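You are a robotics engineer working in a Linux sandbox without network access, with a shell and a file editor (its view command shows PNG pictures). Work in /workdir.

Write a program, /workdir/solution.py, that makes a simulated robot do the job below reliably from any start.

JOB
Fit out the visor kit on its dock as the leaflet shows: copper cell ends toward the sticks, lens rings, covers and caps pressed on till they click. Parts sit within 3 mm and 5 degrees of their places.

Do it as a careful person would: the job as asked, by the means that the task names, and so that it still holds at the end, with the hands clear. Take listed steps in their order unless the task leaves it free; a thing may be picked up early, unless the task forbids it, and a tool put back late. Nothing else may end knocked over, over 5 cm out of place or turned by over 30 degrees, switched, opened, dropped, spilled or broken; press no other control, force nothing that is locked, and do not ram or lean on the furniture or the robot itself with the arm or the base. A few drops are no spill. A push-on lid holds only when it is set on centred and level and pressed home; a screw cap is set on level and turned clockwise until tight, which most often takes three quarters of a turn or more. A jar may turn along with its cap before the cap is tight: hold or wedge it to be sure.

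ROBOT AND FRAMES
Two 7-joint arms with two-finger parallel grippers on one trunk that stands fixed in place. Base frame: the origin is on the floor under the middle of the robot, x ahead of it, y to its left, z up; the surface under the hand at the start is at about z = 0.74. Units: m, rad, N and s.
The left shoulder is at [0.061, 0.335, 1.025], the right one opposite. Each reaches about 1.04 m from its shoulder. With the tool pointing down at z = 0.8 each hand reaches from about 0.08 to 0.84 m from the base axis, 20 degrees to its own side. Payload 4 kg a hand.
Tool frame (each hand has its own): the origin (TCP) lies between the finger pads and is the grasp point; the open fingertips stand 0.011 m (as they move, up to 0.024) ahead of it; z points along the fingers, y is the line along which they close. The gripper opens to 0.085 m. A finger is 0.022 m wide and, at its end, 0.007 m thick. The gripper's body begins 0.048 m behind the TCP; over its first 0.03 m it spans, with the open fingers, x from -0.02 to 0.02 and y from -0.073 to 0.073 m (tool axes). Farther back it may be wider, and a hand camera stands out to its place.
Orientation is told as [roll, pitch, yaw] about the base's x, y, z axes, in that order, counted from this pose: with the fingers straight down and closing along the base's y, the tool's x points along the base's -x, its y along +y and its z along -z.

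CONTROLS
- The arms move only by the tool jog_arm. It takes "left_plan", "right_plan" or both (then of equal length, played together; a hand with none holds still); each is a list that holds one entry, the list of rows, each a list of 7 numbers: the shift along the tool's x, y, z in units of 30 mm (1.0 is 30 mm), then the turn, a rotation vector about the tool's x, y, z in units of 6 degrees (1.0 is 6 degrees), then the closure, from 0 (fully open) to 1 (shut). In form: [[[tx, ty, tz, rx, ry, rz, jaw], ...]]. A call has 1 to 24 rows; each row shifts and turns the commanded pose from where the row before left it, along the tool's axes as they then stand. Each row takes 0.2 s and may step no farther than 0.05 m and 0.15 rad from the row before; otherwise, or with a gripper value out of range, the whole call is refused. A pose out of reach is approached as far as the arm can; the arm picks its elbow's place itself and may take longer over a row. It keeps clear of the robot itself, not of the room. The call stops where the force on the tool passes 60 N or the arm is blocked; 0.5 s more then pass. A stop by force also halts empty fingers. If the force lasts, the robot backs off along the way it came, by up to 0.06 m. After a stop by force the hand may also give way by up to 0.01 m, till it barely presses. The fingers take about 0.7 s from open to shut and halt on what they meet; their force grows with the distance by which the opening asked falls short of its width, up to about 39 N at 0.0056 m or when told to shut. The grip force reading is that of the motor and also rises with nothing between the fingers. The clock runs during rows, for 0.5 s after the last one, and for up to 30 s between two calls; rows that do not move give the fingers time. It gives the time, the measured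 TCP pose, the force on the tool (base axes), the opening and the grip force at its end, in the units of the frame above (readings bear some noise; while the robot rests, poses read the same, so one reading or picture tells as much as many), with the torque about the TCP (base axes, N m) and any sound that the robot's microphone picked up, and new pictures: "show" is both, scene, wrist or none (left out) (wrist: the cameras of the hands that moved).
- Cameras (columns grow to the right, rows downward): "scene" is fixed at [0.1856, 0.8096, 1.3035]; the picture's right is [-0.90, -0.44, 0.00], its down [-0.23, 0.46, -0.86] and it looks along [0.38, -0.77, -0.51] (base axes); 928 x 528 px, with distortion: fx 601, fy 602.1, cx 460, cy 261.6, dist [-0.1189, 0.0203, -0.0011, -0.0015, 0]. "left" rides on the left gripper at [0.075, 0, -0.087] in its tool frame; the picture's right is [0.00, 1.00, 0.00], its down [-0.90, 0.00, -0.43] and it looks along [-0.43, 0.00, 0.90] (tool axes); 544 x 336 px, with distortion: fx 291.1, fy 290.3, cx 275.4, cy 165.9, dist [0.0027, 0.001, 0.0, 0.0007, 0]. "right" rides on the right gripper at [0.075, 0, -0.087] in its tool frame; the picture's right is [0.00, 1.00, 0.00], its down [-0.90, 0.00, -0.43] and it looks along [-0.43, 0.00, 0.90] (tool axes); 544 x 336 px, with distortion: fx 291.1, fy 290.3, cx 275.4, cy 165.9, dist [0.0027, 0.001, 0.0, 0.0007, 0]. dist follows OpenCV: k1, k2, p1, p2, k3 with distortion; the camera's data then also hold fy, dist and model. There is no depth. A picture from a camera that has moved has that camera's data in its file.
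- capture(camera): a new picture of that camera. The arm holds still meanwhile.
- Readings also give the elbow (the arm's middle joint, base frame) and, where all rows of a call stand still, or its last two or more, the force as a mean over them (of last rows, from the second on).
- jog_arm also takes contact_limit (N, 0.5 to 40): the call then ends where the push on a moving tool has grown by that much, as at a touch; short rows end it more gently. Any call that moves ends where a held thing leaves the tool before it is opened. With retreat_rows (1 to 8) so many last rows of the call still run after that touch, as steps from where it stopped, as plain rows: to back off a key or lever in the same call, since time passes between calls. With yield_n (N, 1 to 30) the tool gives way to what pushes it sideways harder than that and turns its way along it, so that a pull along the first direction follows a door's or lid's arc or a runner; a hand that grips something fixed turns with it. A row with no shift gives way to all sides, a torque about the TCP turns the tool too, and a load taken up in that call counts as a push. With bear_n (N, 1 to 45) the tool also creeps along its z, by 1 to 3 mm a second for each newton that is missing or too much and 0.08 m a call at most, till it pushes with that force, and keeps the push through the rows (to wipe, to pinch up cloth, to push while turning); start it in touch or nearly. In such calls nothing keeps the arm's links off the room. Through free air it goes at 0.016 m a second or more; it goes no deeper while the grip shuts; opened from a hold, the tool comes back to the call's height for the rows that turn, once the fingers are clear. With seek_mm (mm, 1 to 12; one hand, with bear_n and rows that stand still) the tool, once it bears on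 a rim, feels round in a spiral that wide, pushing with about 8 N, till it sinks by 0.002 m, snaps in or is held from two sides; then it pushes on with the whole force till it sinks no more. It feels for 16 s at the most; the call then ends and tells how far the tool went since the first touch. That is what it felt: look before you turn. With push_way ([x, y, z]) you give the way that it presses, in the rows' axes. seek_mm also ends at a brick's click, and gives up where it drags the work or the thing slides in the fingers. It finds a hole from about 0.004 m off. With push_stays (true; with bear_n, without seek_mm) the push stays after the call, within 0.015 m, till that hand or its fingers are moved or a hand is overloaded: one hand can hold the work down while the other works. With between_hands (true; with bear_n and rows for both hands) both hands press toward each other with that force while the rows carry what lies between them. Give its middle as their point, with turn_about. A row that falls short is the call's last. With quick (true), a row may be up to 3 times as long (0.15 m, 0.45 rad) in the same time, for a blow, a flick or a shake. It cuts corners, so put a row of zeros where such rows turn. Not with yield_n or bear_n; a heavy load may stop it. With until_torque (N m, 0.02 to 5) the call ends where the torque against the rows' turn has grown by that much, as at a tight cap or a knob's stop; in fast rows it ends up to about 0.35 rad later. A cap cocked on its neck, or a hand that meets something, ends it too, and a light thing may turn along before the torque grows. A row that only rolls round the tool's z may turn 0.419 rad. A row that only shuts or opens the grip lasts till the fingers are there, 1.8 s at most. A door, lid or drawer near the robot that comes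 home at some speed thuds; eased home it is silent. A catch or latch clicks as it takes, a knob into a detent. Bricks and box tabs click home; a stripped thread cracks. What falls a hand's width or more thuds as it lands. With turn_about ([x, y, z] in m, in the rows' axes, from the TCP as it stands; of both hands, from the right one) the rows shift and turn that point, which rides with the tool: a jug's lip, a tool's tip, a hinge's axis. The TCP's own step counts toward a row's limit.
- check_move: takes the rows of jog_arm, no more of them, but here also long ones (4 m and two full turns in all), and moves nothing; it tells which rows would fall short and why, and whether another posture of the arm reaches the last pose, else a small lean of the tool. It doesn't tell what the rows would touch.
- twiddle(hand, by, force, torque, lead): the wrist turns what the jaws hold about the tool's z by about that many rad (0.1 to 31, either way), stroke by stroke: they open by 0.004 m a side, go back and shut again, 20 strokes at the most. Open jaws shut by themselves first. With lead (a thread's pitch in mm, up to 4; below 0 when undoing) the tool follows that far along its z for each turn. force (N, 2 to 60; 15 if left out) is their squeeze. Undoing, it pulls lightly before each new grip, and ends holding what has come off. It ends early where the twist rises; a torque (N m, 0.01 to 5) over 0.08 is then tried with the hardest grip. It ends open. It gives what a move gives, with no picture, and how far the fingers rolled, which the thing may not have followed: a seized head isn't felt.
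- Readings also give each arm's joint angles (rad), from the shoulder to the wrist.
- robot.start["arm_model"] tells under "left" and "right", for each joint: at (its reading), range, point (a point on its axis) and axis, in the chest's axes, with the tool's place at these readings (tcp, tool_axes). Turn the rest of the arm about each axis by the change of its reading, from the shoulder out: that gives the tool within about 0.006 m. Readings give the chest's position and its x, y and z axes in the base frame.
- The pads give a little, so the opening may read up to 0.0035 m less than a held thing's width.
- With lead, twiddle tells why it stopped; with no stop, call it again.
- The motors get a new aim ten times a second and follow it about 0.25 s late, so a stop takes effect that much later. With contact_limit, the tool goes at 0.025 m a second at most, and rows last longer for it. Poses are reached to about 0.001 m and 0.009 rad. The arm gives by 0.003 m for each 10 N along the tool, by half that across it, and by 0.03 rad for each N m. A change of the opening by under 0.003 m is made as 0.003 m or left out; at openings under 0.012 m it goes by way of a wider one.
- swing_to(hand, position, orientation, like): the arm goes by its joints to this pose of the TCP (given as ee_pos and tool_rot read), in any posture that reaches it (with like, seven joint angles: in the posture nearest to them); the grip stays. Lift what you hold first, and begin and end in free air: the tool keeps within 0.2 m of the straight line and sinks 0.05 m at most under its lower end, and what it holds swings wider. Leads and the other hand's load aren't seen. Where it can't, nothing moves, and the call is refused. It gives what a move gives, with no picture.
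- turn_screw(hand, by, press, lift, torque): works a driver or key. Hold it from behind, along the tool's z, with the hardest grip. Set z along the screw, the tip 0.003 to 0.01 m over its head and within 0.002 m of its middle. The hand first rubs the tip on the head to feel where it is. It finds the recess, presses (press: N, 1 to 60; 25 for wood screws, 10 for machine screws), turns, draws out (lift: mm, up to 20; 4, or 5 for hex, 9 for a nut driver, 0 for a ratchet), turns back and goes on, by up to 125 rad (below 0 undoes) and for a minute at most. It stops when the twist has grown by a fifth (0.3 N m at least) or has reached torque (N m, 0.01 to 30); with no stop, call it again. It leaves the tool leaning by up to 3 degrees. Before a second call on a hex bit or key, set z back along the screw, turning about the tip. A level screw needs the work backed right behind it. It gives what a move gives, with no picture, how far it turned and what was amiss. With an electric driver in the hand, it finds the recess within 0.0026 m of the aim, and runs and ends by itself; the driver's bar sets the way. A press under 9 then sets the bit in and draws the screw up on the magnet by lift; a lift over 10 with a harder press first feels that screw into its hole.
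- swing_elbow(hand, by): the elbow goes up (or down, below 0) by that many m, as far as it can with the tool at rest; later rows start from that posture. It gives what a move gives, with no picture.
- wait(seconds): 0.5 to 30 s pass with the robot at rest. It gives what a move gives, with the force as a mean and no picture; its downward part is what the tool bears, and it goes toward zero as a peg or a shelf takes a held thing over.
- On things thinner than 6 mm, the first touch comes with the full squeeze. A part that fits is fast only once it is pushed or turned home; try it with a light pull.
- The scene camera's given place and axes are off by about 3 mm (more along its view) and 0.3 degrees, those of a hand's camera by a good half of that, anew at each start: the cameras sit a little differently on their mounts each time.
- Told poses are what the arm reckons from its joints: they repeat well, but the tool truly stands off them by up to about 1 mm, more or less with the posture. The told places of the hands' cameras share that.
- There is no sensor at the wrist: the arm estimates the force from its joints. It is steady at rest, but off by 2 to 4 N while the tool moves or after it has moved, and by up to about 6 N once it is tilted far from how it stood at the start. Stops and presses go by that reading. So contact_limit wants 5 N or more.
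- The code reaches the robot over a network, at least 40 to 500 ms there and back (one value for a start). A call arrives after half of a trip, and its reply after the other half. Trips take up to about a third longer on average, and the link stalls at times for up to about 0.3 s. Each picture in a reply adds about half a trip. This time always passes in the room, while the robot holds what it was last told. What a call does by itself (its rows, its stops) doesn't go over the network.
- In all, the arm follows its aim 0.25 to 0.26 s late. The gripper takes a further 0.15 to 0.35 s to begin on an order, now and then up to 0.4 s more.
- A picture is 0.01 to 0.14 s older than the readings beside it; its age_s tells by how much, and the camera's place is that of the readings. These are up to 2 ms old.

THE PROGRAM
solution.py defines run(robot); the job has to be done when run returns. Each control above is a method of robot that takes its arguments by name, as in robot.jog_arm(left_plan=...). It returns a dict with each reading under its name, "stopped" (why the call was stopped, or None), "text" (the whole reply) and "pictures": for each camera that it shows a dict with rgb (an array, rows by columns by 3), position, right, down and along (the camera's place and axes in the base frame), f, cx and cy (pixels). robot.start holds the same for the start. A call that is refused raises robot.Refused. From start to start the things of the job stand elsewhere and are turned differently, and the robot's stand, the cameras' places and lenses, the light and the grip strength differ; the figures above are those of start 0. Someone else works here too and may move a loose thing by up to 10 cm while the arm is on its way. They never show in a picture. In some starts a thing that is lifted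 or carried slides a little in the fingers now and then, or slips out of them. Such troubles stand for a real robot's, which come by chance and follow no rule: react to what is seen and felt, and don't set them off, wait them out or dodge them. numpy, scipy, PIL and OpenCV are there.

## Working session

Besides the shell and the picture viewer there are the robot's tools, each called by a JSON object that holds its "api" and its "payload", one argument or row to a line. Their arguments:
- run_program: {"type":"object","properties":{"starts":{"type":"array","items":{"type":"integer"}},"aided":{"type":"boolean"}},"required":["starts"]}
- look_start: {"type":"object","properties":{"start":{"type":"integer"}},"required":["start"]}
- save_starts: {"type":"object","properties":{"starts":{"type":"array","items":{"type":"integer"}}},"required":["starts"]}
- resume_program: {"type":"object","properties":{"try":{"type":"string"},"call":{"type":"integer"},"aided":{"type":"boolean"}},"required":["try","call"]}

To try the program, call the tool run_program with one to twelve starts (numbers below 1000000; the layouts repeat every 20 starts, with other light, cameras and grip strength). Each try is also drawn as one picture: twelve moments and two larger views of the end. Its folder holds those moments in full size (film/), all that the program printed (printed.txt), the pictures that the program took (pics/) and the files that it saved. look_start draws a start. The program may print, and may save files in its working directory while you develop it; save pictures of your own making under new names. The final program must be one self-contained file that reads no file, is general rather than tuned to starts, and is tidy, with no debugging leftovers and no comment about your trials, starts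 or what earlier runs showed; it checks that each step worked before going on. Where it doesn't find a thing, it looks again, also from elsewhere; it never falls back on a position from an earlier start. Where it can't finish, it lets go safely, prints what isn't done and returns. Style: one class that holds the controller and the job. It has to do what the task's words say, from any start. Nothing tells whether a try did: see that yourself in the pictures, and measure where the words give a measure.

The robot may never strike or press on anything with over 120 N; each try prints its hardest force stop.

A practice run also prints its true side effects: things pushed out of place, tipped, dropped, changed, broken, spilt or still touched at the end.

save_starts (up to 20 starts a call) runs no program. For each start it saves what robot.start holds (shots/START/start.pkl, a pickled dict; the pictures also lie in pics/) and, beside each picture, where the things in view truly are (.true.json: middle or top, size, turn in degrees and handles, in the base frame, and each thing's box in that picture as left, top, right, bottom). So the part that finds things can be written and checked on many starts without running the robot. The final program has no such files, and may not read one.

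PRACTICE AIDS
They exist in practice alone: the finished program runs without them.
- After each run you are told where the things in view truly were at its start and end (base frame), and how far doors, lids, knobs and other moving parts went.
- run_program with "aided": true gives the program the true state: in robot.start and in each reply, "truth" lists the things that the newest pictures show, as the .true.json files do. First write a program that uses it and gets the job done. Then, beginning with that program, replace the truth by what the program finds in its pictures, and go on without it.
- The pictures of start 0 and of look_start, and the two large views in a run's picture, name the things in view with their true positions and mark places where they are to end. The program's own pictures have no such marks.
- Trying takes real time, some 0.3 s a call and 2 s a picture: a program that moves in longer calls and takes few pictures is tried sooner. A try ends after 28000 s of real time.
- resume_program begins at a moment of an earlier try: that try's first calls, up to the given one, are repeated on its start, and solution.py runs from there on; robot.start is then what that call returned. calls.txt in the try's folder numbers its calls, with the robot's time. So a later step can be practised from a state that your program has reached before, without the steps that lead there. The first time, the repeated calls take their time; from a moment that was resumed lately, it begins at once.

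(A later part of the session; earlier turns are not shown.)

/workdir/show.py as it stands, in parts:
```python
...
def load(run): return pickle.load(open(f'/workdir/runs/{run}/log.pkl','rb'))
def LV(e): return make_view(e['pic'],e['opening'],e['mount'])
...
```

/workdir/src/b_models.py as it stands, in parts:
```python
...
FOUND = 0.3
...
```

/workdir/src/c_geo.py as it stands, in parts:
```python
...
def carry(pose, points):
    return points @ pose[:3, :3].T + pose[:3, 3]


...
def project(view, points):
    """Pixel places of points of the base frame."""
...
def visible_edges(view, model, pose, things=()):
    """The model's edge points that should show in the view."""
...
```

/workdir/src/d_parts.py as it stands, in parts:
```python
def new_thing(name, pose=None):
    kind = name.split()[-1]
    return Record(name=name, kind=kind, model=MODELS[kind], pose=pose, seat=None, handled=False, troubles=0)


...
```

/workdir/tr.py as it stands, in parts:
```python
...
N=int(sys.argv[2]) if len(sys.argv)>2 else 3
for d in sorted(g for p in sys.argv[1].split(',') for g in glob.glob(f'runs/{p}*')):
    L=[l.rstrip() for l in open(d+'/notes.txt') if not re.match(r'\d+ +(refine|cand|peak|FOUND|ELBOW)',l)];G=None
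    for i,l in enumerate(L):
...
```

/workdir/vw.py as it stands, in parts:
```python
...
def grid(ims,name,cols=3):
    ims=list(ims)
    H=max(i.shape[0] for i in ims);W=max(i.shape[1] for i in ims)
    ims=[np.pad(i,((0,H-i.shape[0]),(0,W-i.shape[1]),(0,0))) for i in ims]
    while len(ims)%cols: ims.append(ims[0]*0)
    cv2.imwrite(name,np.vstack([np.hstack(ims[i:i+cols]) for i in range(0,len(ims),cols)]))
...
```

```bash
cd /workdir && ls runs | tail -20; python3 tr.py 017 4 | cut -c1-170
```

```text
012_start12
012_start13
012_start14
012_start15
012_start17
012_start2
012_start7
012_start9
013_start14
014_start14
015_start14
016_start9
017_start23
017_start25
017_start28
017_start30
017_start32
017_start34
017_start36
017_start38
-- 017_start23 695 TROUBLE the wand is not where it was
     688 gripped 0.0165 [-1.0, 0.1, 0.0] [ 0.02 0.21 -0.2 ]
     695 hold [-0.43 -0.02 -0.04] [ 0. -0.03 0. ] 0.78 or [-0.58 -0.06 0.21] [ 0.03 -1.64 0. ] 0.88
     695 hold [-0.12 -0.01 0.08] [ 0. 0.01 -0. ] 0.75 SLID [-0.73 -0.02 1.1 ] [ 0.01 -2.17 0. ] 0.95
     695 host wand [ 0.25 -0.17 0. ] [0.01 0.06 0.03] 0.24
     truth ([0.566, -0.162, 0.778], -91.0, 0) ([0.566, -0.162, 0.778], -91.0, 0)
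-- 017_start23 810 TROUBLE the cap sits too far askew in the fingers
     804 gripped 0.0168 [1.2, -1.7, 0.8] [ 0.28 0.13 -0.04]
     810 hold [ 2.58 -0. 0. ] [-0.02 0.27 -0.04] 0.49 SLID [ 1.04 -0.06 1.83] [ 0. -20.9 0. ] 0.95
     810 hold [ 0.05 -0.07 -0.05] [ 0.01 -0.1 0.04] 0.97 or [ 0.09 -0.06 -0.07] [ 0.02 -0.73 0.06] 0.97
     810 host wand [-0.88 -0.56 0.55] [-0.01 0.03 0.15] 0.8
     truth ([0.614, 0.102, 0.826], -159.0, 34) ([0.609, 0.351, 0.747], -160.0, 0)
-- 017_start28 75 TROUBLE the fingers missed the visor
     38 calibrated right [ 0.54 -0.25 -1.97] 0.99
     38 plan visor left 1.59 0.014 True 0.19 0.05
     66 relocated visor 0.82 [0.09 0.13 0.88] [ 0. -0. 1.]
     73 gripped 0.0 [-0.3, -1.5, 12.0] [ 2.63 -0.69 9.89]
     truth ([0.72, 0.09, 0.777], -89.0, 0) ([0.721, 0.074, 0.777], -89.0, 0)
-- 017_start28 594 TROUBLE the fingers missed the cap
     579 seated cap [ 0.19 -0.27 -0.07] 3.46 0.96 True
     579 plan cap right 0.34 0.014 True 0.0037 1.33
     586 relocated cap 0.99 [0.89 0.04 0.03] [-0. 0. 1.]
     593 gripped 0.0219 [1.6, -4.0, 0.8] [ 0.12 -1.61 -0.11]
     truth ([0.609, -0.341, 0.756], 6.0, 0) ([0.609, -0.341, 0.756], 6.0, 0)
-- 017_start28 749 TROUBLE the pack slipped out of the fingers
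     729 down [ 0.31 -0.02 -0.7 ] [1.3, 0.2, 4.9] 0.0699 {}
     732 plan pack right 2.83 0.014 False 34.0 56.0
     738 relocated pack 0.91 [-1.47 2.02 0.29] [-0. 1. -0.]
     746 gripped 0.0699 [-2.4, -1.8, 1.6] [ 0.08 -0.18 0.45]
     truth ([0.393, 0.063, 0.75], 30.0, 90) ([0.398, 0.07, 0.75], 28.0, 90)
-- 017_start30 502 TROUBLE the fingers missed the cover
     481 relocated cover 0.55 [-0.87 -1.33 -3.04] [-0.31 0.07 0.95]
     481 plan cover left 1.75 0.014 True 18.45 0.67
     488 relocated cover 0.51 [0.87 1.42 2.58] [-0.35 0.01 0.94]
     499 gripped 0.0 [-4.3, -1.3, 17.2] [-0.31 -1.19 7.68]
     truth ([0.507, 0.396, 0.751], 120.0, 21) ([0.462, 0.466, 0.746], 128.0, 0)
-- 017_start30 644 TROUBLE the fingers missed the cap
     624 seated cap [-0.45 -0.04 -0.95] 2.63 1.0 True
     624 plan cap right 0.93 0.014 True 10.0 9.05
     632 relocated cap 0.43 [ 2.19 -0.71 -0. ] [-0. -0. 1.]
     643 gripped 0.0124 [1.8, 0.9, 3.5] [0.81 0.23 2.23]
     truth ([0.801, -0.298, 0.749], -94.0, 90) ([0.802, -0.3, 0.749], 88.0, 90)
-- 017_start30 858 TROUBLE the pack sits too far askew in the fingers
     857 hold [ 0.19 0.02 -0.4 ] [-0.04 -0.6 -0. ] 0.98 or [ 0.51 -0.02 -0.84] [ 0.05 -0.97 0.1 ] 0.98
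     857 host dock [-0.27 -0.29 0.29] [-0.07 -0.2 -0.03] 0.66
     858 hold [ 0.14 0.03 -0.17] [-0.08 -0.1 -0.1 ] 0.66 SLID [-0.15 -0. 1.83] [ 0.19 43.48 -0.16] 0.85
     858 host dock [0.03 0.15 0.17] [-0.07 0.03 -0.02] 0.68
     truth ([0.531, 0.023, 0.806], 89.0, 0) ([0.715, -0.295, 0.759], -21.0, 90)
-- 017_start32 488 TROUBLE the cell does not go into its place
     465 touch [ 0.15 -0.15 14.53] [-0.3, -3.0, 1.4] 0.0139 stopped in row 5 (right hand): the force on the tool changed {'stopped
     468 press1 [ 0.15 -0.15 14.13] [-1.5, -4.5, 9.1] 0.0139 {}
     484 seek [-3.55 -6.45 11.13] [6.1, 4.3, 9.8] 0.0139 {'the right tool went since the first touch': [-0.0036, -0.0062, -0.0031]
     488 eased [ -7.25 -12.05 12.53] [1.8, -3.0, 2.2] 0.0139 {}
     truth ([0.356, -0.017, 0.793], 176.0, 2) ([0.617, -0.036, 0.786], 177.0, 3)
-- 017_start32 550 TROUBLE the fingers missed the cell
     497 down [-0.01 0.31 10.68] [2.0, -0.9, 2.1] 0.0139 stopped in row 12 (right hand): the force on the tool change {'stopped in
     529 plan cell right 1.29 0.014 True 11.32 9.59
     535 relocated cell 0.56 [-2.3 -0.31 -4.93] [-0. -1. 0.]
     549 gripped 0.0221 [0.9, -2.2, 1.8] [-0.44 -0.03 -1. ]
     truth ([0.615, -0.304, 0.761], 90.0, 15) ([0.615, -0.304, 0.761], 90.0, 15)
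-- 017_start32 596 TROUBLE the fingers missed the cell
     550 TROUBLE the fingers missed the cell
     580 plan cell right 1.1 0.014 True 10.97 9.6
     586 relocated cell 0.72 [-0.02 -0.56 -0.61] [-0. -1. 0.01]
     595 gripped 0.0205 [1.1, 0.2, 0.6] [-0.08 0.59 -0.54]
     truth ([0.615, -0.304, 0.761], 90.0, 15) ([0.615, -0.304, 0.761], 90.0, 15)
-- 017_start32 651 TROUBLE the fingers missed the cell
     596 TROUBLE the fingers missed the cell
     628 plan cell right 1.43 0.014 True 1.6 1.84
     636 relocated cell 0.53 [-1.58 -0.19 -4.5 ] [-0. -1. 0.]
     650 gripped 0.0221 [1.2, -0.5, 2.3] [1.13 0.12 0.22]
     truth ([0.615, -0.304, 0.761], 90.0, 15) ([0.615, -0.304, 0.761], 90.0, 15)
-- 017_start32 826 TROUBLE the right hand was stopped on its way: stopped in row 11 (right hand): the arm was blocked (upper 
     809 eased [ 0.52 -1.09 -3.31] [2.1, -1.1, 2.5] 0.0277 {}
     818 host wand [-0.05 -0.9 0.73] [ 0.31 -0.07 -0.13] 0.8
     818 seated cover [-0.57 -1.6 4.28] 2.39 0.6 True
     818 plan cover right 1.36 0.014 True 12.96 1.68
-- 017_start32 858 TROUBLE the right hand was stopped on its way: stopped in row 11 (right hand): the arm was blocked (upper 
     818 seated cover [-0.57 -1.6 4.28] 2.39 0.6 True
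     818 plan cover right 1.36 0.014 True 12.96 1.68
     826 TROUBLE the right hand was stopped on its way: stopped in row 11 (right hand): the arm was blocked (upper arm on somethin
     852 plan cover right 1.41 0.014 True 12.93 1.64
-- 017_start32 891 TROUBLE the right hand was stopped on its way: stopped in row 12 (right hand): the arm was blocked (upper 
     826 TROUBLE the right hand was stopped on its way: stopped in row 11 (right hand): the arm was blocked (upper arm on somethin
     852 plan cover right 1.41 0.014 True 12.93 1.64
     858 TROUBLE the right hand was stopped on its way: stopped in row 11 (right hand): the arm was blocked (upper arm on somethin
     885 plan cover right 1.52 0.014 True 8.21 10.07
-- 017_start34 199 TROUBLE the fingers missed the red ring
     176 seated blue ring [ 0.19 0.16 -0.26] 0.41 0.95 True
     176 plan red ring left 1.62 0.014 True 10.0 7.61
     188 relocated red ring 0.72 [-0.19 -0.22 0.08] [-0. -0. 1.]
     197 gripped 0.0 [0.2, -0.5, 1.9] [-0.08 -0.56 0.76]
     truth ([0.763, 0.294, 0.756], -83.0, 0) ([0.681, 0.305, 0.756], -80.0, 0)
-- 017_start34 707 TROUBLE the cover does not sit right
     695 press32 [ 2.45 -0.34 -2.12] [-6.6, 3.4, 31.4] 0.0276 {'heard': 'snap'}
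     699 eased [ 0.85 -0.04 -1.02] [2.4, -0.6, 2.5] 0.0276 {}
     707 host wand [0.07 0.64 0.14] [0.1 0.06 0.09] 0.82
     707 seated cover [-1.58 0.99 3.1 ] 12.71 0.55 True
     truth ([0.558, 0.19, 0.79], 52.0, 2) ([0.558, 0.19, 0.79], 52.0, 2)
-- 017_start34 754 TROUBLE no grip on the cover
     707 seated cover [-1.58 0.99 3.1 ] 12.71 0.55 True
     707 TROUBLE the cover does not sit right
     736 plan cover left 1.51 0.014 True 16.04 11.64
     754 relocated cover 0.87 [-187.73 -236.3 -47.25] [-0. 0. 1.]
     truth ([0.558, 0.19, 0.79], 52.0, 2) ([0.558, 0.19, 0.79], 52.0, 2)
-- 017_start34 809 TROUBLE the wand is not where it was
     736 plan cover left 1.51 0.014 True 16.04 11.64
     754 relocated cover 0.87 [-187.73 -236.3 -47.25] [-0. 0. 1.]
     754 TROUBLE no grip on the cover
     809 host wand [0. 0. 0.] [0. 0. 0.] 0.0
     truth ([0.581, 0.173, 0.78], -127.0, 2) ([0.581, 0.173, 0.78], -127.0, 2)
-- 017_start34 862 TROUBLE no grip on the cover
     809 host wand [0. 0. 0.] [0. 0. 0.] 0.0
     809 TROUBLE the wand is not where it was
     843 plan cover left 3.21 0.014 False 31.99 56.0
     862 relocated cover 0.41 [-146.51 -178.37 -21.55] [0.04 0.05 1. ]
     truth ([0.558, 0.19, 0.79], 52.0, 2) ([0.558, 0.19, 0.79], 52.0, 2)
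-- 017_start34 925 TROUBLE no grip on the cover
     862 relocated cover 0.41 [-146.51 -178.37 -21.55] [0.04 0.05 1. ]
     862 TROUBLE no grip on the cover
     905 plan cover left 3.5 0.014 False 31.95 56.0
     925 relocated cover 0.44 [-145.85 -181.41 -19.98] [-0.04 0.04 1. ]
     truth ([0.558, 0.19, 0.79], 52.0, 2) ([0.558, 0.19, 0.79], 52.0, 2)
-- 017_start34 983 TROUBLE the wand is not where it was
     905 plan cover left 3.5 0.014 False 31.95 56.0
     925 relocated cover 0.44 [-145.85 -181.41 -19.98] [-0.04 0.04 1. ]
     925 TROUBLE no grip on the cover
     983 host wand [0. 0. 0.] [0. 0. 0.] 0.0
     truth ([0.581, 0.173, 0.78], -127.0, 2) ([0.581, 0.173, 0.78], -127.0, 2)
-- 017_start34 1032 TROUBLE the wand is not where it was
     925 TROUBLE no grip on the cover
     983 host wand [0. 0. 0.] [0. 0. 0.] 0.0
     983 TROUBLE the wand is not where it was
     1032 host wand [0. 0. 0.] [0. 0. 0.] 0.0
     truth ([0.581, 0.173, 0.78], -127.0, 2) ([0.581, 0.173, 0.78], -127.0, 2)
-- 017_start34 1083 TROUBLE the wand is not where it was
     983 TROUBLE the wand is not where it was
     1032 host wand [0. 0. 0.] [0. 0. 0.] 0.0
     1032 TROUBLE the wand is not where it was
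     1083 host wand [0. 0. 0.] [0. 0. 0.] 0.0
     truth ([0.581, 0.173, 0.78], -127.0, 2) ([0.581, 0.173, 0.78], -127.0, 2)
-- 017_start34 1125 TROUBLE the wand is not where it was
     1032 TROUBLE the wand is not where it was
     1083 host wand [0. 0. 0.] [0. 0. 0.] 0.0
     1083 TROUBLE the wand is not where it was
     1125 host wand [0. 0. 0.] [0. 0. 0.] 0.0
     truth ([0.581, 0.173, 0.78], -127.0, 2) ([0.581, 0.173, 0.78], -127.0, 2)
-- 017_start34 1173 TROUBLE the wand is not where it was
     1083 TROUBLE the wand is not where it was
     1125 host wand [0. 0. 0.] [0. 0. 0.] 0.0
     1125 TROUBLE the wand is not where it was
     1173 host wand [0. 0. 0.] [0. 0. 0.] 0.0
     truth ([0.581, 0.173, 0.78], -127.0, 2) ([0.581, 0.173, 0.78], -127.0, 2)
-- 017_start34 1252 TROUBLE the wand is not where it was
     1242 gripped 0.0643 [1.7, -2.7, 2.9] [ 0.83 -0.66 0.51]
     1252 hold [-1.19 0.14 -0.19] [-0.26 -0.11 1.09] 0.22 SLID [-0.86 -0.35 5.2 ] [ 1.82 14.86 -1.97] 0.83
     1252 hold [-0.06 -0.16 0.02] [ 0.13 -0.16 -0.07] 0.72 or [-0.18 -0.1 0.2 ] [ 0.37 -0.25 0.04] 0.72
     1252 host wand [-0.82 1.25 -0.98] [0.08 0.18 0.83] 0.16
     truth ([0.535, 0.21, 0.811], 53.0, 15) ([0.58, 0.172, 0.78], -128.0, 3)
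-- 017_start34 1344 TROUBLE the wand is not where it was
     1338 gripped 0.0281 [0.2, 0.9, 1.3] [-0.18 0.45 -0.59]
     1344 hold [ 0.54 -0.62 1.07] [-0.25 1.75 0.65] 0.54 SLID [-2.83 0.03 7.49] [-0.19 -4.03 1.3 ] 0.69
     1344 hold [-0.07 -0.01 0.14] [-0.05 -0.19 -0.02] 0.67 or [-0.04 0.07 -1.44] [-0.12 3.63 -0.35] 0.73
     1344 host wand [-0.61 0.26 -0.56] [-0.02 -0.23 -0.25] 0.17
     truth ([0.578, 0.176, 0.812], -127.0, 2) ([0.58, 0.172, 0.78], -128.0, 3)
-- 017_start34 1433 TROUBLE the cover does not sit right
     1419 fpress45 [ 3.21 -1.72 -2.14] [-9.3, 2.6, 44.5] 0.0072 {}
     1426 feased [ 1.71 -2.22 1.26] [-0.2, -1.3, -1.0] 0.0101 {}
     1433 host wand [ 1.43 -2.85 0.27] [ 0.02 -0.14 -0.25] 0.87
     1433 seated cover [-0.94 3.37 4.47] 4.03 0.55 False
     truth ([0.558, 0.189, 0.79], 52.0, 3) ([0.558, 0.189, 0.79], 52.0, 3)
-- 017_start34 1497 TROUBLE the wand is not where it was
     1491 gripped 0.0276 [-2.2, -2.7, 1.3] [-0.79 -0.53 0.25]
     1497 hold [ 0.39 -0.03 0.62] [ 0.06 -0.19 -0.23] 0.4 or [-0.5 -0.33 3.08] [-0.44 -3.96 -0.12] 0.49
     1497 hold [ 0.69 -0.47 -0.25] [-0.08 0.33 -0.98] 0.32 SLID [ 0.08 -0.31 -2.67] [-0.42 8.54 -1.1 ] 0.44
     1497 host wand [ 1.11 -0.22 0.64] [0.24 0.06 0.78] 0.18
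     truth ([0.579, 0.17, 0.814], -127.0, 13)
-- 017_start34 1499 TROUBLE the cover slipped out of the fingers
     1497 hold [ 0.39 -0.03 0.62] [ 0.06 -0.19 -0.23] 0.4 or [-0.5 -0.33 3.08] [-0.44 -3.96 -0.12] 0.49
     1497 hold [ 0.69 -0.47 -0.25] [-0.08 0.33 -0.98] 0.32 SLID [ 0.08 -0.31 -2.67] [-0.42 8.54 -1.1 ] 0.44
     1497 host wand [ 1.11 -0.22 0.64] [0.24 0.06 0.78] 0.18
     1497 TROUBLE the wand is not where it was
     truth ([0.558, 0.189, 0.823], 52.0, 13)
-- 017_start36 129 TROUBLE the blue ring slipped out of the fingers
     106 seated visor [0.43 0.75 0.15] 0.37 0.85 False
     106 plan blue ring right 2.29 0.014 True 12.91 29.7
     116 relocated blue ring 0.62 [-0.9 0.02 0.22] [-0.31 0.02 0.95]
     125 gripped 0.0483 [0.9, -0.8, 3.0] [-0.03 -0.15 0.16]
     truth ([0.795, -0.382, 0.754], -18.0, 20) ([0.732, -0.316, 0.756], 40.0, 0)
-- 017_start36 280 TROUBLE the pad slipped out of the fingers
     260 seated red ring [-0.37 -0.37 -1.07] 0.75 0.84 True
     260 plan pad right 1.48 0.014 True 0.11 0.31
     270 relocated pad 0.72 [-0.31 -0.5 0.21] [-0. 0. 1.]
     277 gripped 0.015 [-0.2, -0.1, 0.5] [ 0.07 0.18 -0.66]
     truth ([0.732, -0.188, 0.762], -90.0, 0) ([0.733, -0.188, 0.762], -90.0, 0)
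```

```bash
cd /workdir; cat show.py ed.py both.sh
```

```text
from lib import *
def load(run): return pickle.load(open(f'/workdir/runs/{run}/log.pkl','rb'))
def LV(e): return make_view(e['pic'],e['opening'],e['mount'])
def sheet(run,ts,cols=3,g=0.75,zoom=1):
    L=load(run);ims=[]
    for t in ts:
        e=min(L,key=lambda e:abs(e['t']-t));im=(255*(e['pic']['rgb'][:,:,::-1]/255.)**g).astype(np.uint8)
        if zoom>1:
            w,h=544//zoom,336//zoom;im=cv2.resize(im[190-h//2:190+h//2,275-w//2:275+w//2],(544,336),interpolation=cv2.INTER_CUBIC)
        ims.append(cv2.putText(np.ascontiguousarray(im),'%.0f %s #%d'%(e['t'],e['hand'],e['n']),(5,18),0,0.6,(0,255,255),2))
    grid(ims,'/workdir/v/a.png',cols)
if __name__=='__main__': sheet(sys.argv[1],[float(x) for x in sys.argv[2:]],zoom=int(os.environ.get('Z',1)))
def sub(f,*pairs):
    f='/workdir/src/'+f;s=open(f).read()
    for a,b in pairs:
        assert s.count(a)==1,(s.count(a),a)
        s=s.replace(a,b)
    open(f,'w').write(s)
def span(f,a,b,new):
    f='/workdir/src/'+f;s=open(f).read();i=s.index(a);j=s.index(b,i) if b else len(s)
    open(f,'w').write(s[:i]+new+s[j:])
export OMP_NUM_THREADS=1 OPENBLAS_NUM_THREADS=1
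python3 "$@" 0 > /tmp/o0.txt 2>&1 & python3 "$@" 1 > /tmp/o1.txt 2>&1; wait; cat /tmp/o0.txt /tmp/o1.txt
```

```bash
cd /workdir && cat lib.py | head -40; cat > ms.py <<'EOF'
"""ms.py RUN:t RUN:t ... [Z env] -> v/a.png ; O=1 overlays the things as known"""
from show import *
ims=[];zoom=float(os.environ.get('Z',1));C={}
for a in sys.argv[1:]:
    run,t=a.split(':');run=glob.glob(f'/workdir/runs/{run.split("_")[0]}_start{run.split("_")[1]}')[0].split('/')[-1]
    L=C.setdefault(run,None) or load(run);C[run]=L
    if t.startswith('#'): e=min(L,key=lambda e:abs(e['n']-int(t[1:])))
    else: e=min(L,key=lambda e:abs(e['t']-float(t)))
    im=np.ascontiguousarray((255*(e['pic']['rgb'][:,:,::-1]/255.)**0.75).astype(np.uint8))
    w,h=int(544/zoom),int(336/zoom);x0=max(275-w//2,0);y0=min(max(190-h//2,0),336-h)
    im=np.ascontiguousarray(cv2.resize(im[y0:y0+h,x0:x0+w],(544,336),interpolation=cv2.INTER_CUBIC))
    if os.environ.get('O'):
        v=LV(e);T=[new_thing(n,p) for n,p in e['things']]
        if e['hold']: T.append(new_thing(e['hold'][0],v.tool@e['hold'][1]))
        for th in T:
            E=visible_edges(v,th.model,th.pose,[u for u in T if u is not th])
            for p in (project(v,carry(th.pose,E[:,:3]))-(x0,y0)+.5)*zoom-.5: cv2.circle(im,tuple(np.rint(p).astype(int)),0,(0,0,255),1)
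    ims.append(cv2.putText(im,'%s %.0f %s #%d'%(run[9:],e['t'],e['hand'],e['n']),(5,18),0,0.6,(0,255,255),2))
grid(ims,'/workdir/v/a.png',3 if len(ims)>4 else 2)
EOF
grep -n "glob" lib.py; python3 - <<'EOF'
import pickle
for r,a,b in (('23',685,700),('23',800,815),('28',580,595),('30',625,645),('30',850,860)):
    L=pickle.load(open(f'/workdir/runs/017_start{r}/log.pkl','rb'));print(r,[(round(e['t']),e['n']) for e in L if a<e['t']<b])
EOF
```

```text
import pickle,glob,numpy as np,cv2,sys,time,os
from vw import grid
np.set_printoptions(precision=2,suppress=True,linewidth=200)
for _f in sorted(glob.glob('/workdir/src/[a-f]_*.py')): exec(compile(open(_f).read(),_f,'exec'))
KIND={'charging dock':'dock','trial visor':'visor','face pad':'pad','control wand':'wand','battery cell':'cell','cell cover':'cover','stick cap':'cap','red lens ring':'ring','blue lens ring':'ring','power pack':'pack'}
def logs(): return [(f.split('/')[-2],pickle.load(open(f,'rb'))) for f in sorted(glob.glob('/workdir/runs/00[78]*/log.pkl'))]
def V(e): return make_view(e['pic'],e['state'][e['hand']+'_opening'])
def tpose(t):
    k=KIND[t['name']];R=turn([0,0,np.radians(t['yaw'])])
    if k=='cell': R=R@turn([-np.pi/2,0,0]);h=0.025
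    else: h=t['size'][2]/2
    return frame(np.array(t['centre'])-R[:,2]*h,R)
def draw(view,items,half=None,out=500,g=0.6,txt='',bodies=()):
    P=np.vstack([project(view,carry(p,m.edges[:,:3])) for m,p in items[:1]])
    c=(P.min(0)+P.max(0))/2;half=half or (P.max(0)-P.min(0)).max()/2+10;f=out/2/half
    M=np.array([[f,0,out/2-f*c[0]],[0,f,out/2-f*c[1]]])
    im=cv2.warpAffine(view.image[:,:,::-1].copy(),M,(out,out),flags=cv2.INTER_CUBIC)
    im=(255*(np.clip(im,0,255)/255)**g).astype(np.uint8)
    for m,p in items:
        E=visible_edges(view,m,p,bodies)
        if not len(E): continue
        for u in project(view,carry(p,E[:,:3]))*f+M[:,2]: cv2.circle(im,(int(u[0]*16),int(u[1]*16)),16,(0,0,255),-1,cv2.LINE_AA,4)
    return cv2.putText(im,str(txt),(5,18),0,0.55,(0,255,255),2)
JAWS=frame(axes=turn([-np.pi/2,0,0]))
MOUNTS=pickle.load(open('/workdir/mounts.pkl','rb')) if os.path.exists('/workdir/mounts.pkl') else {}
def V(e,nm=None): return make_view(e['pic'],e['state'][e['hand']+'_opening'],MOUNTS.get((nm,e['hand']),CAMERA_IN_TOOL))
def jawview(L,h):
    es=[e for e in L[1:9] if e['hand']==h];v=make_view(es[0]['pic'])
    v.image=np.mean([make_view(e['pic']).image for e in es],axis=0);v.pose=CAMERA_IN_TOOL;return v
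1:import pickle,glob,numpy as np,cv2,sys,time,os
4:for _f in sorted(glob.glob('/workdir/src/[a-f]_*.py')): exec(compile(open(_f).read(),_f,'exec'))
6:def logs(): return [(f.split('/')[-2],pickle.load(open(f,'rb'))) for f in sorted(glob.glob('/workdir/runs/00[78]*/log.pkl'))]
23 [(693, 384), (695, 386)]
23 [(809, 451), (810, 453)]
28 [(584, 404), (586, 406)]
30 [(631, 407), (632, 409)]
30 [(855, 528), (857, 530), (858, 532)]
```

```bash
cd /workdir && O=1 Z=1.6 python3 ms.py 017_23:693 017_23:695 017_23:810 017_28:586 017_30:632 017_30:858
```

```text
(no output)
```

View /workdir/v/a.png

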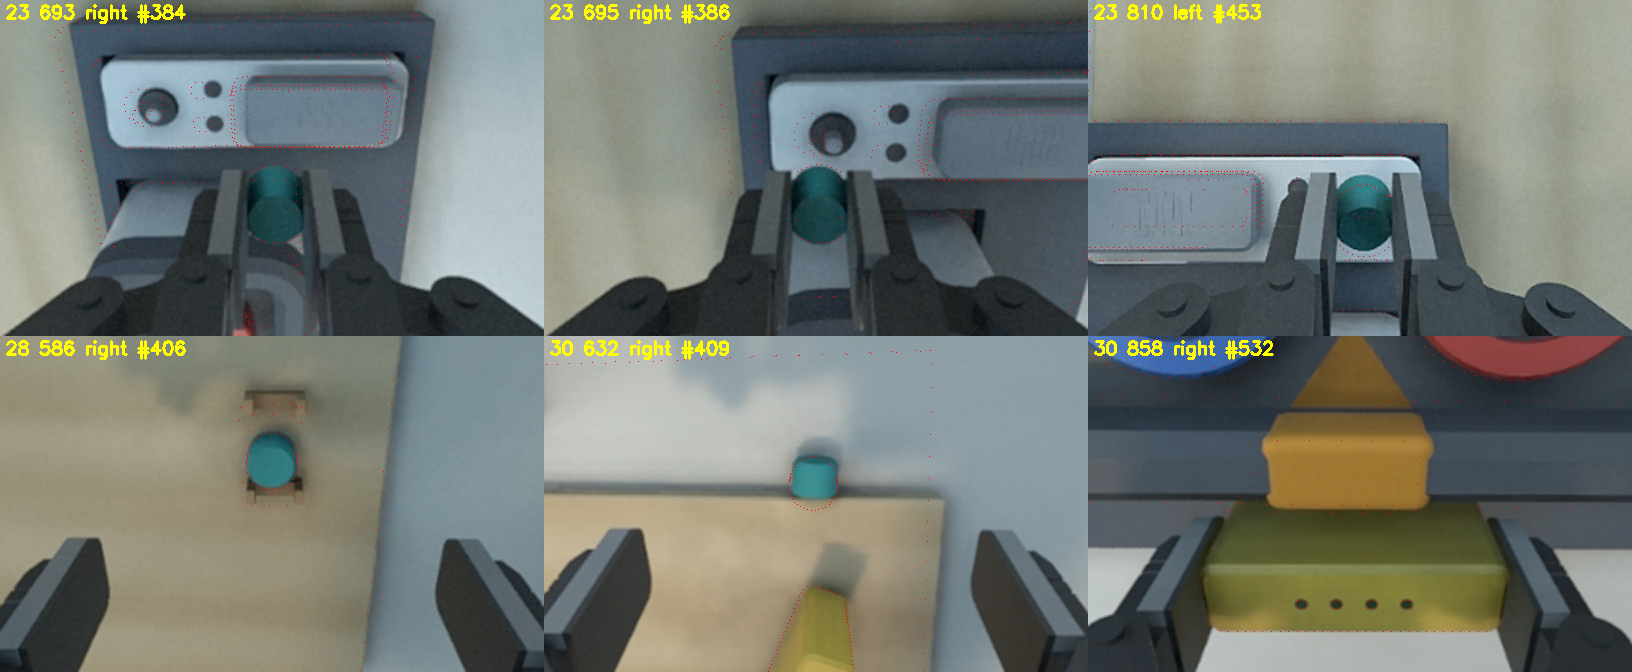

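```bash
cd /workdir && cat > dk.py <<'EOF'
"""dk.py RUNPREFIX: when the dock truly moved"""
import sys,glob,pickle,numpy as np,re
for d in sorted(g for p in sys.argv[1].split(',') for g in glob.glob(f'runs/{p}*')):
    G=pickle.load(open(d+'/log.pkl','rb'));last=None
    N=[l.rstrip() for l in open(d+'/notes.txt') if not re.match(r'\d+ +(refine|cand|peak|FOUND|ELBOW|hold)',l)]
    for e in G:
        u=[u for u in e['truth'] or [] if u['name']=='charging dock']
        if not u: continue
        u=u[0];c=np.array(u['centre'])
        if last is not None and (np.linalg.norm(c-last[1])>float(sys.argv[2])/1000):
            print(d[5:],round(last[0]),round(e['t']),np.round((c-last[1])*1000),u['yaw']-last[2],last[3],u['tilt'])
            if len(sys.argv)>3:
                for l in N:
                    if last[0]<int(l.split()[0])<e['t']: print('     ',re.sub(r' +',' ',l)[:130])
        last=e['t'],c,u['yaw'],u['tilt']
EOF
python3 dk.py 017 2.5 v
```

```text
017_start23 587 618 [-4. -3.  0.] -1.0 0 0
      587 host wand [-0.06 -0.04 0.08] [-0.18 -0.04 0.01] 0.62
      592 touch [1.82 0.59 5.63] [-0.3, 0.0, 0.9] 0.0276 stopped in row 9 (right hand): the force on the tool changed {'stopped in row 9
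      594 press1 [2.22 0.29 5.03] [-3.4, -1.6, 12.1] 0.0276 {}
      611 seek [-2.08 -2.81 4.93] [8.7, 10.1, 5.4] 0.0276 {'the right tool went since the first touch': [-0.0044, -0.0029, 0.0]}
      615 eased [-5.48 -4.91 5.83] [5.6, 6.2, 1.4] 0.0276 {}
017_start30 488 508 [9. 0. 0.] -1.0 0 0
      499 gripped 0.0 [-4.3, -1.3, 17.2] [-0.31 -1.19 7.68]
      502 TROUBLE the fingers missed the cover
017_start32 462 506 [ 1. -3.  0.] 1.0 2 3
      465 touch [ 0.15 -0.15 14.53] [-0.3, -3.0, 1.4] 0.0139 stopped in row 5 (right hand): the force on the tool changed {'stopped in r
      468 press1 [ 0.15 -0.15 14.13] [-1.5, -4.5, 9.1] 0.0139 {}
      484 seek [-3.55 -6.45 11.13] [6.1, 4.3, 9.8] 0.0139 {'the right tool went since the first touch': [-0.0036, -0.0062, -0.0031]}
      488 eased [ -7.25 -12.05 12.53] [1.8, -3.0, 2.2] 0.0139 {}
      488 TROUBLE the cell does not go into its place
      497 down [-0.01 0.31 10.68] [2.0, -0.9, 2.1] 0.0139 stopped in row 12 (right hand): the force on the tool change {'stopped in row 
```

```bash
cd /workdir && python3 - <<'EOF'
import pickle,numpy as np
L=pickle.load(open('runs/017_start30/log.pkl','rb'))
for e in L:
    if 470<e['t']<530: print(round(e['t']),e['n'],e['hand'],[(u['name'][-6:],u['centre'],u['yaw'],u['tilt']) for u in e['truth'] if u['name'] in('charging dock','cell cover') or u['name'] not in ('trial visor','face pad','control wand','battery cell','stick cap','red lens ring','blue lens ring','power pack')])
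EOF
grep -n "^# 3[23][0-9] " -A2 runs/017_start30/texts.txt | cut -c1-220 | sed -n 1,70p
```

```text
471 311 left [('g dock', [0.573, 0.022, 0.761], -90.0, 0), (' cover', [0.507, 0.396, 0.751], 120.0, 21), (' cover', [0.546, -0.109, 0.789], 91.0, 0), (' board', [0.641, 0.022, 0.75], -90.0, 0)]
473 313 left [('g dock', [0.573, 0.022, 0.761], -90.0, 0), (' cover', [0.507, 0.396, 0.751], 120.0, 21), (' cover', [0.546, -0.109, 0.789], 91.0, 0), (' board', [0.641, 0.022, 0.75], -90.0, 0)]
480 315 left [('g dock', [0.573, 0.022, 0.761], -90.0, 0), (' cover', [0.507, 0.396, 0.751], 120.0, 21), (' cover', [0.546, -0.109, 0.789], 91.0, 0)]
481 317 left [('g dock', [0.573, 0.022, 0.761], -90.0, 0), (' cover', [0.507, 0.396, 0.751], 120.0, 21), (' cover', [0.546, -0.109, 0.789], 91.0, 0), (' board', [0.641, 0.022, 0.75], -90.0, 0)]
487 319 left [('g dock', [0.573, 0.022, 0.761], -90.0, 0), (' cover', [0.507, 0.396, 0.751], 120.0, 21), (' cover', [0.546, -0.109, 0.789], 91.0, 0), (' board', [0.641, 0.022, 0.75], -90.0, 0)]
488 321 left [('g dock', [0.573, 0.022, 0.761], -90.0, 0), (' cover', [0.507, 0.396, 0.751], 120.0, 21), (' cover', [0.546, -0.109, 0.789], 91.0, 0), (' board', [0.641, 0.022, 0.75], -90.0, 0)]
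508 330 left [('g dock', [0.582, 0.022, 0.761], -91.0, 0), (' cover', [0.462, 0.466, 0.746], 128.0, 0), (' cover', [0.551, -0.108, 0.789], 89.0, 0), (' board', [0.649, 0.02, 0.75], -91.0, 0)]
510 332 left [('g dock', [0.582, 0.022, 0.761], -91.0, 0), (' cover', [0.462, 0.466, 0.746], 128.0, 0), (' cover', [0.551, -0.108, 0.789], 89.0, 0), (' board', [0.649, 0.02, 0.75], -91.0, 0), ('eaflet', [0.921, 0.026, 0.873], -90.0, 0)]
512 334 left [('g dock', [0.582, 0.022, 0.761], -91.0, 0), (' cover', [0.462, 0.466, 0.746], 128.0, 0), (' cover', [0.551, -0.108, 0.789], 89.0, 0), (' board', [0.649, 0.02, 0.75], -91.0, 0), ('eaflet', [0.921, 0.026, 0.873], -90.0, 0)]
515 336 left [('g dock', [0.582, 0.022, 0.761], -91.0, 0), (' cover', [0.462, 0.466, 0.746], 128.0, 0), (' cover', [0.551, -0.108, 0.789], 89.0, 0), (' board', [0.649, 0.02, 0.75], -91.0, 0)]
520 340 right [('g dock', [0.582, 0.022, 0.761], -91.0, 0), (' cover', [0.462, 0.466, 0.746], 128.0, 0), (' cover', [0.551, -0.108, 0.789], 89.0, 0), (' board', [0.649, 0.02, 0.75], -91.0, 0)]
523 342 right [('g dock', [0.582, 0.022, 0.761], -91.0, 0), (' cover', [0.462, 0.466, 0.746], 128.0, 0), (' cover', [0.551, -0.108, 0.789], 89.0, 0), (' board', [0.649, 0.02, 0.75], -91.0, 0), ('eaflet', [0.921, 0.026, 0.873], -90.0, 0)]
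526 344 right [('g dock', [0.582, 0.022, 0.761], -91.0, 0), (' cover', [0.462, 0.466, 0.746], 128.0, 0), (' cover', [0.551, -0.108, 0.789], 89.0, 0), (' board', [0.649, 0.02, 0.75], -91.0, 0), ('eaflet', [0.921, 0.026, 0.873], -90.0, 0)]
529 346 right [('g dock', [0.582, 0.022, 0.761], -91.0, 0), (' cover', [0.462, 0.466, 0.746], 128.0, 0), (' cover', [0.551, -0.108, 0.789], 89.0, 0), (' board', [0.649, 0.02, 0.75], -91.0, 0)]
647:# 320 jog_arm {'left_plan': 3} [('l', [0.5053, 0.3998, 0.8261], [-1.2, 1.5, 0.5], 0.0853)] 
648-t: 488.0
649:# 321 capture {'camera': 'left'} [] 
650-taken
651:# 322 jog_arm {'left_plan': 1} [('l', [0.5055, 0.3999, 0.8266], [-2.3, 1.6, 0.4], 0.0784)] 
652-t: 493.9
653:# 323 jog_arm {'left_plan': 1} [('l', [0.5054, 0.4009, 0.8047], [-0.5, 1.0, 0.9], 0.0784)] 
654-t: 494.7
655:# 324 jog_arm {'left_plan': 9, 'contact_limit': 8} [('l', [0.5066, 0.4011, 0.7636], [-1.2, 1.1, 0.9], 0.0784)] 
656-t: 497.1
657:# 325 jog_arm {'left_plan': 1} [('l', [0.5051, 0.4001, 0.7716], [-4.3, -1.3, 17.2], 0.0)] 
658-t: 499.3
659:# 326 jog_arm {'left_plan': 1} [('l', [0.5049, 0.4, 0.7716], [0.1, 0.5, 1.3], 0.0775)] 
660-t: 501.5
661:# 327 jog_arm {'left_plan': 4} [('l', [0.506, 0.4009, 0.809], [1.0, 2.1, 0.7], 0.0775)] 
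662-t: 503.0
663:# 328 jog_arm {'left_plan': 1} [('l', [0.506, 0.4011, 0.809], [0.9, 2.0, 0.7], 0.0853)] 
664-t: 504.2
665:# 329 jog_arm {'left_plan': 12} [('l', [0.4851, 0.0998, 0.9901], [0.5, 1.7, 0.3], 0.0853)] 
666-t: 507.5
667:# 330 capture {'camera': 'left'} [] 
668-taken
669:# 331 jog_arm {'left_plan': 7} [('l', [0.6848, 0.1011, 0.9895], [1.0, 2.4, 0.7], 0.0853)] 
670-t: 509.9
671:# 332 capture {'camera': 'left'} [] 
672-taken
673:# 333 jog_arm {'left_plan': 9} [('l', [0.6837, 0.36, 0.991], [2.1, 2.6, 1.9], 0.0853)] 
674-t: 512.4
675:# 334 capture {'camera': 'left'} [] 
676-taken
677:# 335 jog_arm {'left_plan': 7} [('l', [0.4837, 0.3591, 0.9895], [0.9, 3.2, -0.5], 0.0853)] 
678-t: 514.6
679:# 336 capture {'camera': 'left'} [] 
680-taken
681:# 337 jog_arm {'left_plan': 4} [('l', [0.3799, 0.361, 0.9814], [0.6, 0.3, -0.6], 0.0853)] 
682-t: 516.1
683:# 338 jog_arm {'right_plan': 1} [('r', [0.3798, -0.3609, 0.9789], [1.1, -0.1, -0.1], 0.0853)] 
684-t: 516.9
685:# 339 jog_arm {'right_plan': 10} [('r', [0.4849, -0.0899, 0.9901], [0.6, -0.9, 1.8], 0.0853)] 
686-t: 520.3
687-# 340 capture {'camera': 'right'} [] 
```

```bash
cd /workdir && grep -v "refine\|cand\|peak" runs/017_start23/notes.txt | awk '$1>570 && $1<660' | cut -c1-170;  grep -v "refine\|cand\|peak" runs/017_start28/notes.txt | awk '$1>35 && $1<80' | cut -c1-170; grep -n "^# [34][0-9] " -A1 runs/017_start28/texts.txt | cut -c1-240 | sed -n 1,50p
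```

```text
571 relocated cover 0.57 [0.16 1.61 0.01] [-0.  0.  1.]
579 gripped 0.0279 [0.7, -0.7, 0.3] [-0.58 -0.33  0.84]
585 hold [ 1.31 -0.26  0.7 ] [-0.   -0.61 -0.7 ] 0.76 or [ 1.23 -0.26  0.93] [-0.04 -0.9  -0.71] 0.77
585 hold [-0.05  0.03  0.1 ] [ 0.05 -0.06  0.18] 0.71 or [-0.07  0.03  0.16] [ 0.13 -0.11  0.17] 0.71
585 host wand [ 0.4  -0.24  0.08] [-0.18 -0.08 -0.04] 0.64
587 hold [ 0.03  0.04 -0.1 ] [ 0.03  0.16 -0.15] 0.48 SLID [ 1.59 -0.02 -9.84] [-0.2  15.52 -1.15] 0.61
587 host wand [-0.06 -0.04  0.08] [-0.18 -0.04  0.01] 0.62
592     touch [1.82 0.59 5.63] [-0.3, 0.0, 0.9] 0.0276 stopped in row 9 (right hand): the force on the tool changed {'stopped in row 9 (right hand)': "the force on the to
594     press1 [2.22 0.29 5.03] [-3.4, -1.6, 12.1] 0.0276  {}
611     seek [-2.08 -2.81  4.93] [8.7, 10.1, 5.4] 0.0276  {'the right tool went since the first touch': [-0.0044, -0.0029, 0.0]}
615     eased [-5.48 -4.91  5.83] [5.6, 6.2, 1.4] 0.0276  {}
620 hold [0.75 0.03 0.35] [-0.07 -0.   -0.54] 0.49 SLID [-2.04  0.16  5.72] [ 0.33 -3.58  1.35] 0.72
620 hold [ 0.2   0.04 -0.39] [0.02 0.27 0.1 ] 0.67 or [ 0.26  0.04 -0.5 ] [0.1  0.35 0.11] 0.69
620 host wand [ 0.11 -2.51  0.26] [-0.14  0.38 -1.16] 0.34
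622 hold [ 0.46  0.33 -0.95] [0.15 0.63 0.49] 0.68 or [ 0.73  0.39 -1.5 ] [ 0.35  1.02 -0.05] 0.69
622 host wand [0.02 0.01 0.05] [-0.1   0.12  0.02] 0.31
625     touch [0.13 0.21 5.49] [-0.1, -0.2, 0.7] 0.0276 stopped in row 6 (right hand): the force on the tool changed {'stopped in row 6 (right hand)': "the force on the t
628     press1 [0.53 0.41 5.19] [-1.0, -0.4, 10.6] 0.0276  {}
638     seek [-7.57 -2.79  3.39] [1.0, -2.6, 9.2] 0.0276  {'the right tool went since the first touch': [-0.008, -0.0033, -0.0015]}
641     press22 [-7.47 -1.99  2.79] [-2.6, -3.5, 21.2] 0.0276  {}
643     press32 [-6.37 -0.49 -0.41] [-4.4, -3.6, 33.3] 0.0279  {}
647     eased [-9.37 -0.69  0.49] [1.0, 0.3, 3.0] 0.0279  {}
656     ftouch [-0.01  0.26  2.24] [-0.8, -0.4, 6.7] 0.0096  {}
659     fpress15 [0.29 0.36 1.94] [-3.3, -1.3, 14.1] 0.0096  {}
38 calibrated right [ 0.54 -0.25 -1.97] 0.99
38 FOUND board 0.69 [ 4.23  0.63 -0.19]
38 FOUND dock 0.82 [560.57 -16.62 760.12] [ 0. -0.  1.]
38 FOUND visor 0.71 [719.75  90.24 776.03] [ 0. -0.  1.]
38 FOUND pad 0.71 [ 721.79 -125.24  761.36] [-0.  0.  1.]
38 FOUND wand 0.65 [509.74 202.28 763.62] [-0.  0.  1.]
38 FOUND wand 0.61 [ 599.85 -241.65  763.87] [ 0. -0.  1.]
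38 FOUND pack 0.68 [ 787.98 -425.57  749.98] [-0. -1. -0.]
38 FOUND blue ring 0.8 [ 708.58 -317.28  755.6 ] [-0.  0.  1.]
38 FOUND red ring 0.75 [727.13 246.89 755.6 ] [-0. -0.  1.]
38 FOUND cell 0.75 [513.88 337.71 755.84] [ 0. -1.  0.]
38 FOUND cell 0.74 [ 634.83 -296.37  755.76] [ 0. -1.  0.]
38 FOUND cap 0.89 [623.43 227.41 755.55] [-0.  0.  1.]
38 FOUND cap 0.81 [ 607.32 -340.58  755.61] [-0.  0.  1.]
38 FOUND cover 0.77 [729.03 345.41 754.56] [ 0. -0.  1.]
38 FOUND cover 0.59 [ 541.2  -292.22  754.64] [0. 0. 1.]
38 plan visor left 1.59 0.014 True 0.19 0.05
66 relocated visor 0.82 [0.09 0.13 0.88] [ 0. -0.  1.]
73 gripped 0.0 [-0.3, -1.5, 12.0] [ 2.63 -0.69  9.89]
75 TROUBLE the fingers missed the visor
59:# 30 jog_arm {'left_plan': 1} [('l', [0.7236, 0.1213, 0.8298], [-0.3, -1.5, 12.0], 0.0)] 
60-t: 72.7
61:# 31 jog_arm {'left_plan': 1} [('l', [0.7243, 0.1211, 0.8294], [-0.5, -1.4, 0.3], 0.0537)] 
62-t: 74.7
63:# 32 jog_arm {'left_plan': 4} [('l', [0.7219, 0.1208, 0.8645], [-0.3, -0.3, 0.8], 0.0537)] 
64-t: 76.1
65:# 33 jog_arm {'left_plan': 1} [('l', [0.722, 0.1208, 0.8645], [-0.3, -0.1, 1.0], 0.0852)] 
66-t: 77.5
67:# 34 jog_arm {'left_plan': 9} [('l', [0.4839, 0.1011, 0.9901], [-0.7, 0.1, 1.4], 0.0852)] 
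68-t: 80.0
69:# 35 capture {'camera': 'left'} [] 
70-taken
71:# 36 jog_arm {'left_plan': 7} [('l', [0.685, 0.0994, 0.9883], [-0.8, -0.9, 0.7], 0.0852)] 
72-t: 82.1
73:# 37 capture {'camera': 'left'} [] 
74-taken
75:# 38 jog_arm {'left_plan': 9} [('l', [0.6836, 0.3587, 0.9927], [-1.6, -2.3, 1.1], 0.0852)] 
76-t: 84.6
77:# 39 capture {'camera': 'left'} [] 
78-taken
79:# 40 jog_arm {'left_plan': 7} [('l', [0.4842, 0.3594, 0.9895], [-1.4, -1.2, 2.0], 0.0852)] 
80-t: 86.7
81:# 41 capture {'camera': 'left'} [] 
82-taken
83:# 42 jog_arm {'left_plan': 4} [('l', [0.3799, 0.3595, 0.9798], [-1.3, 0.4, 2.4], 0.0852)] 
84-t: 88.2
85:# 43 jog_arm {'right_plan': 1} [('r', [0.3801, -0.3585, 0.9794], [-0.2, -1.1, 0.5], 0.0852)] 
86-t: 89.0
87:# 44 jog_arm {'right_plan': 10} [('r', [0.4866, -0.0892, 0.9888], [-0.2, -0.8, 1.0], 0.0852)] 
88-t: 91.6
89:# 45 capture {'camera': 'right'} [] 
90-taken
91:# 46 jog_arm {'right_plan': 7} [('r', [0.6847, -0.0906, 0.9906], [0.6, -0.9, 1.6], 0.0852)] 
92-t: 93.9
93:# 47 capture {'camera': 'right'} [] 
94-taken
95:# 48 jog_arm {'right_plan': 8} [('r', [0.6853, -0.3095, 0.9898], [1.5, 1.0, 0.8], 0.0852)] 
96-t: 96.2
97:# 49 capture {'camera': 'right'} [] 
98-taken
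```

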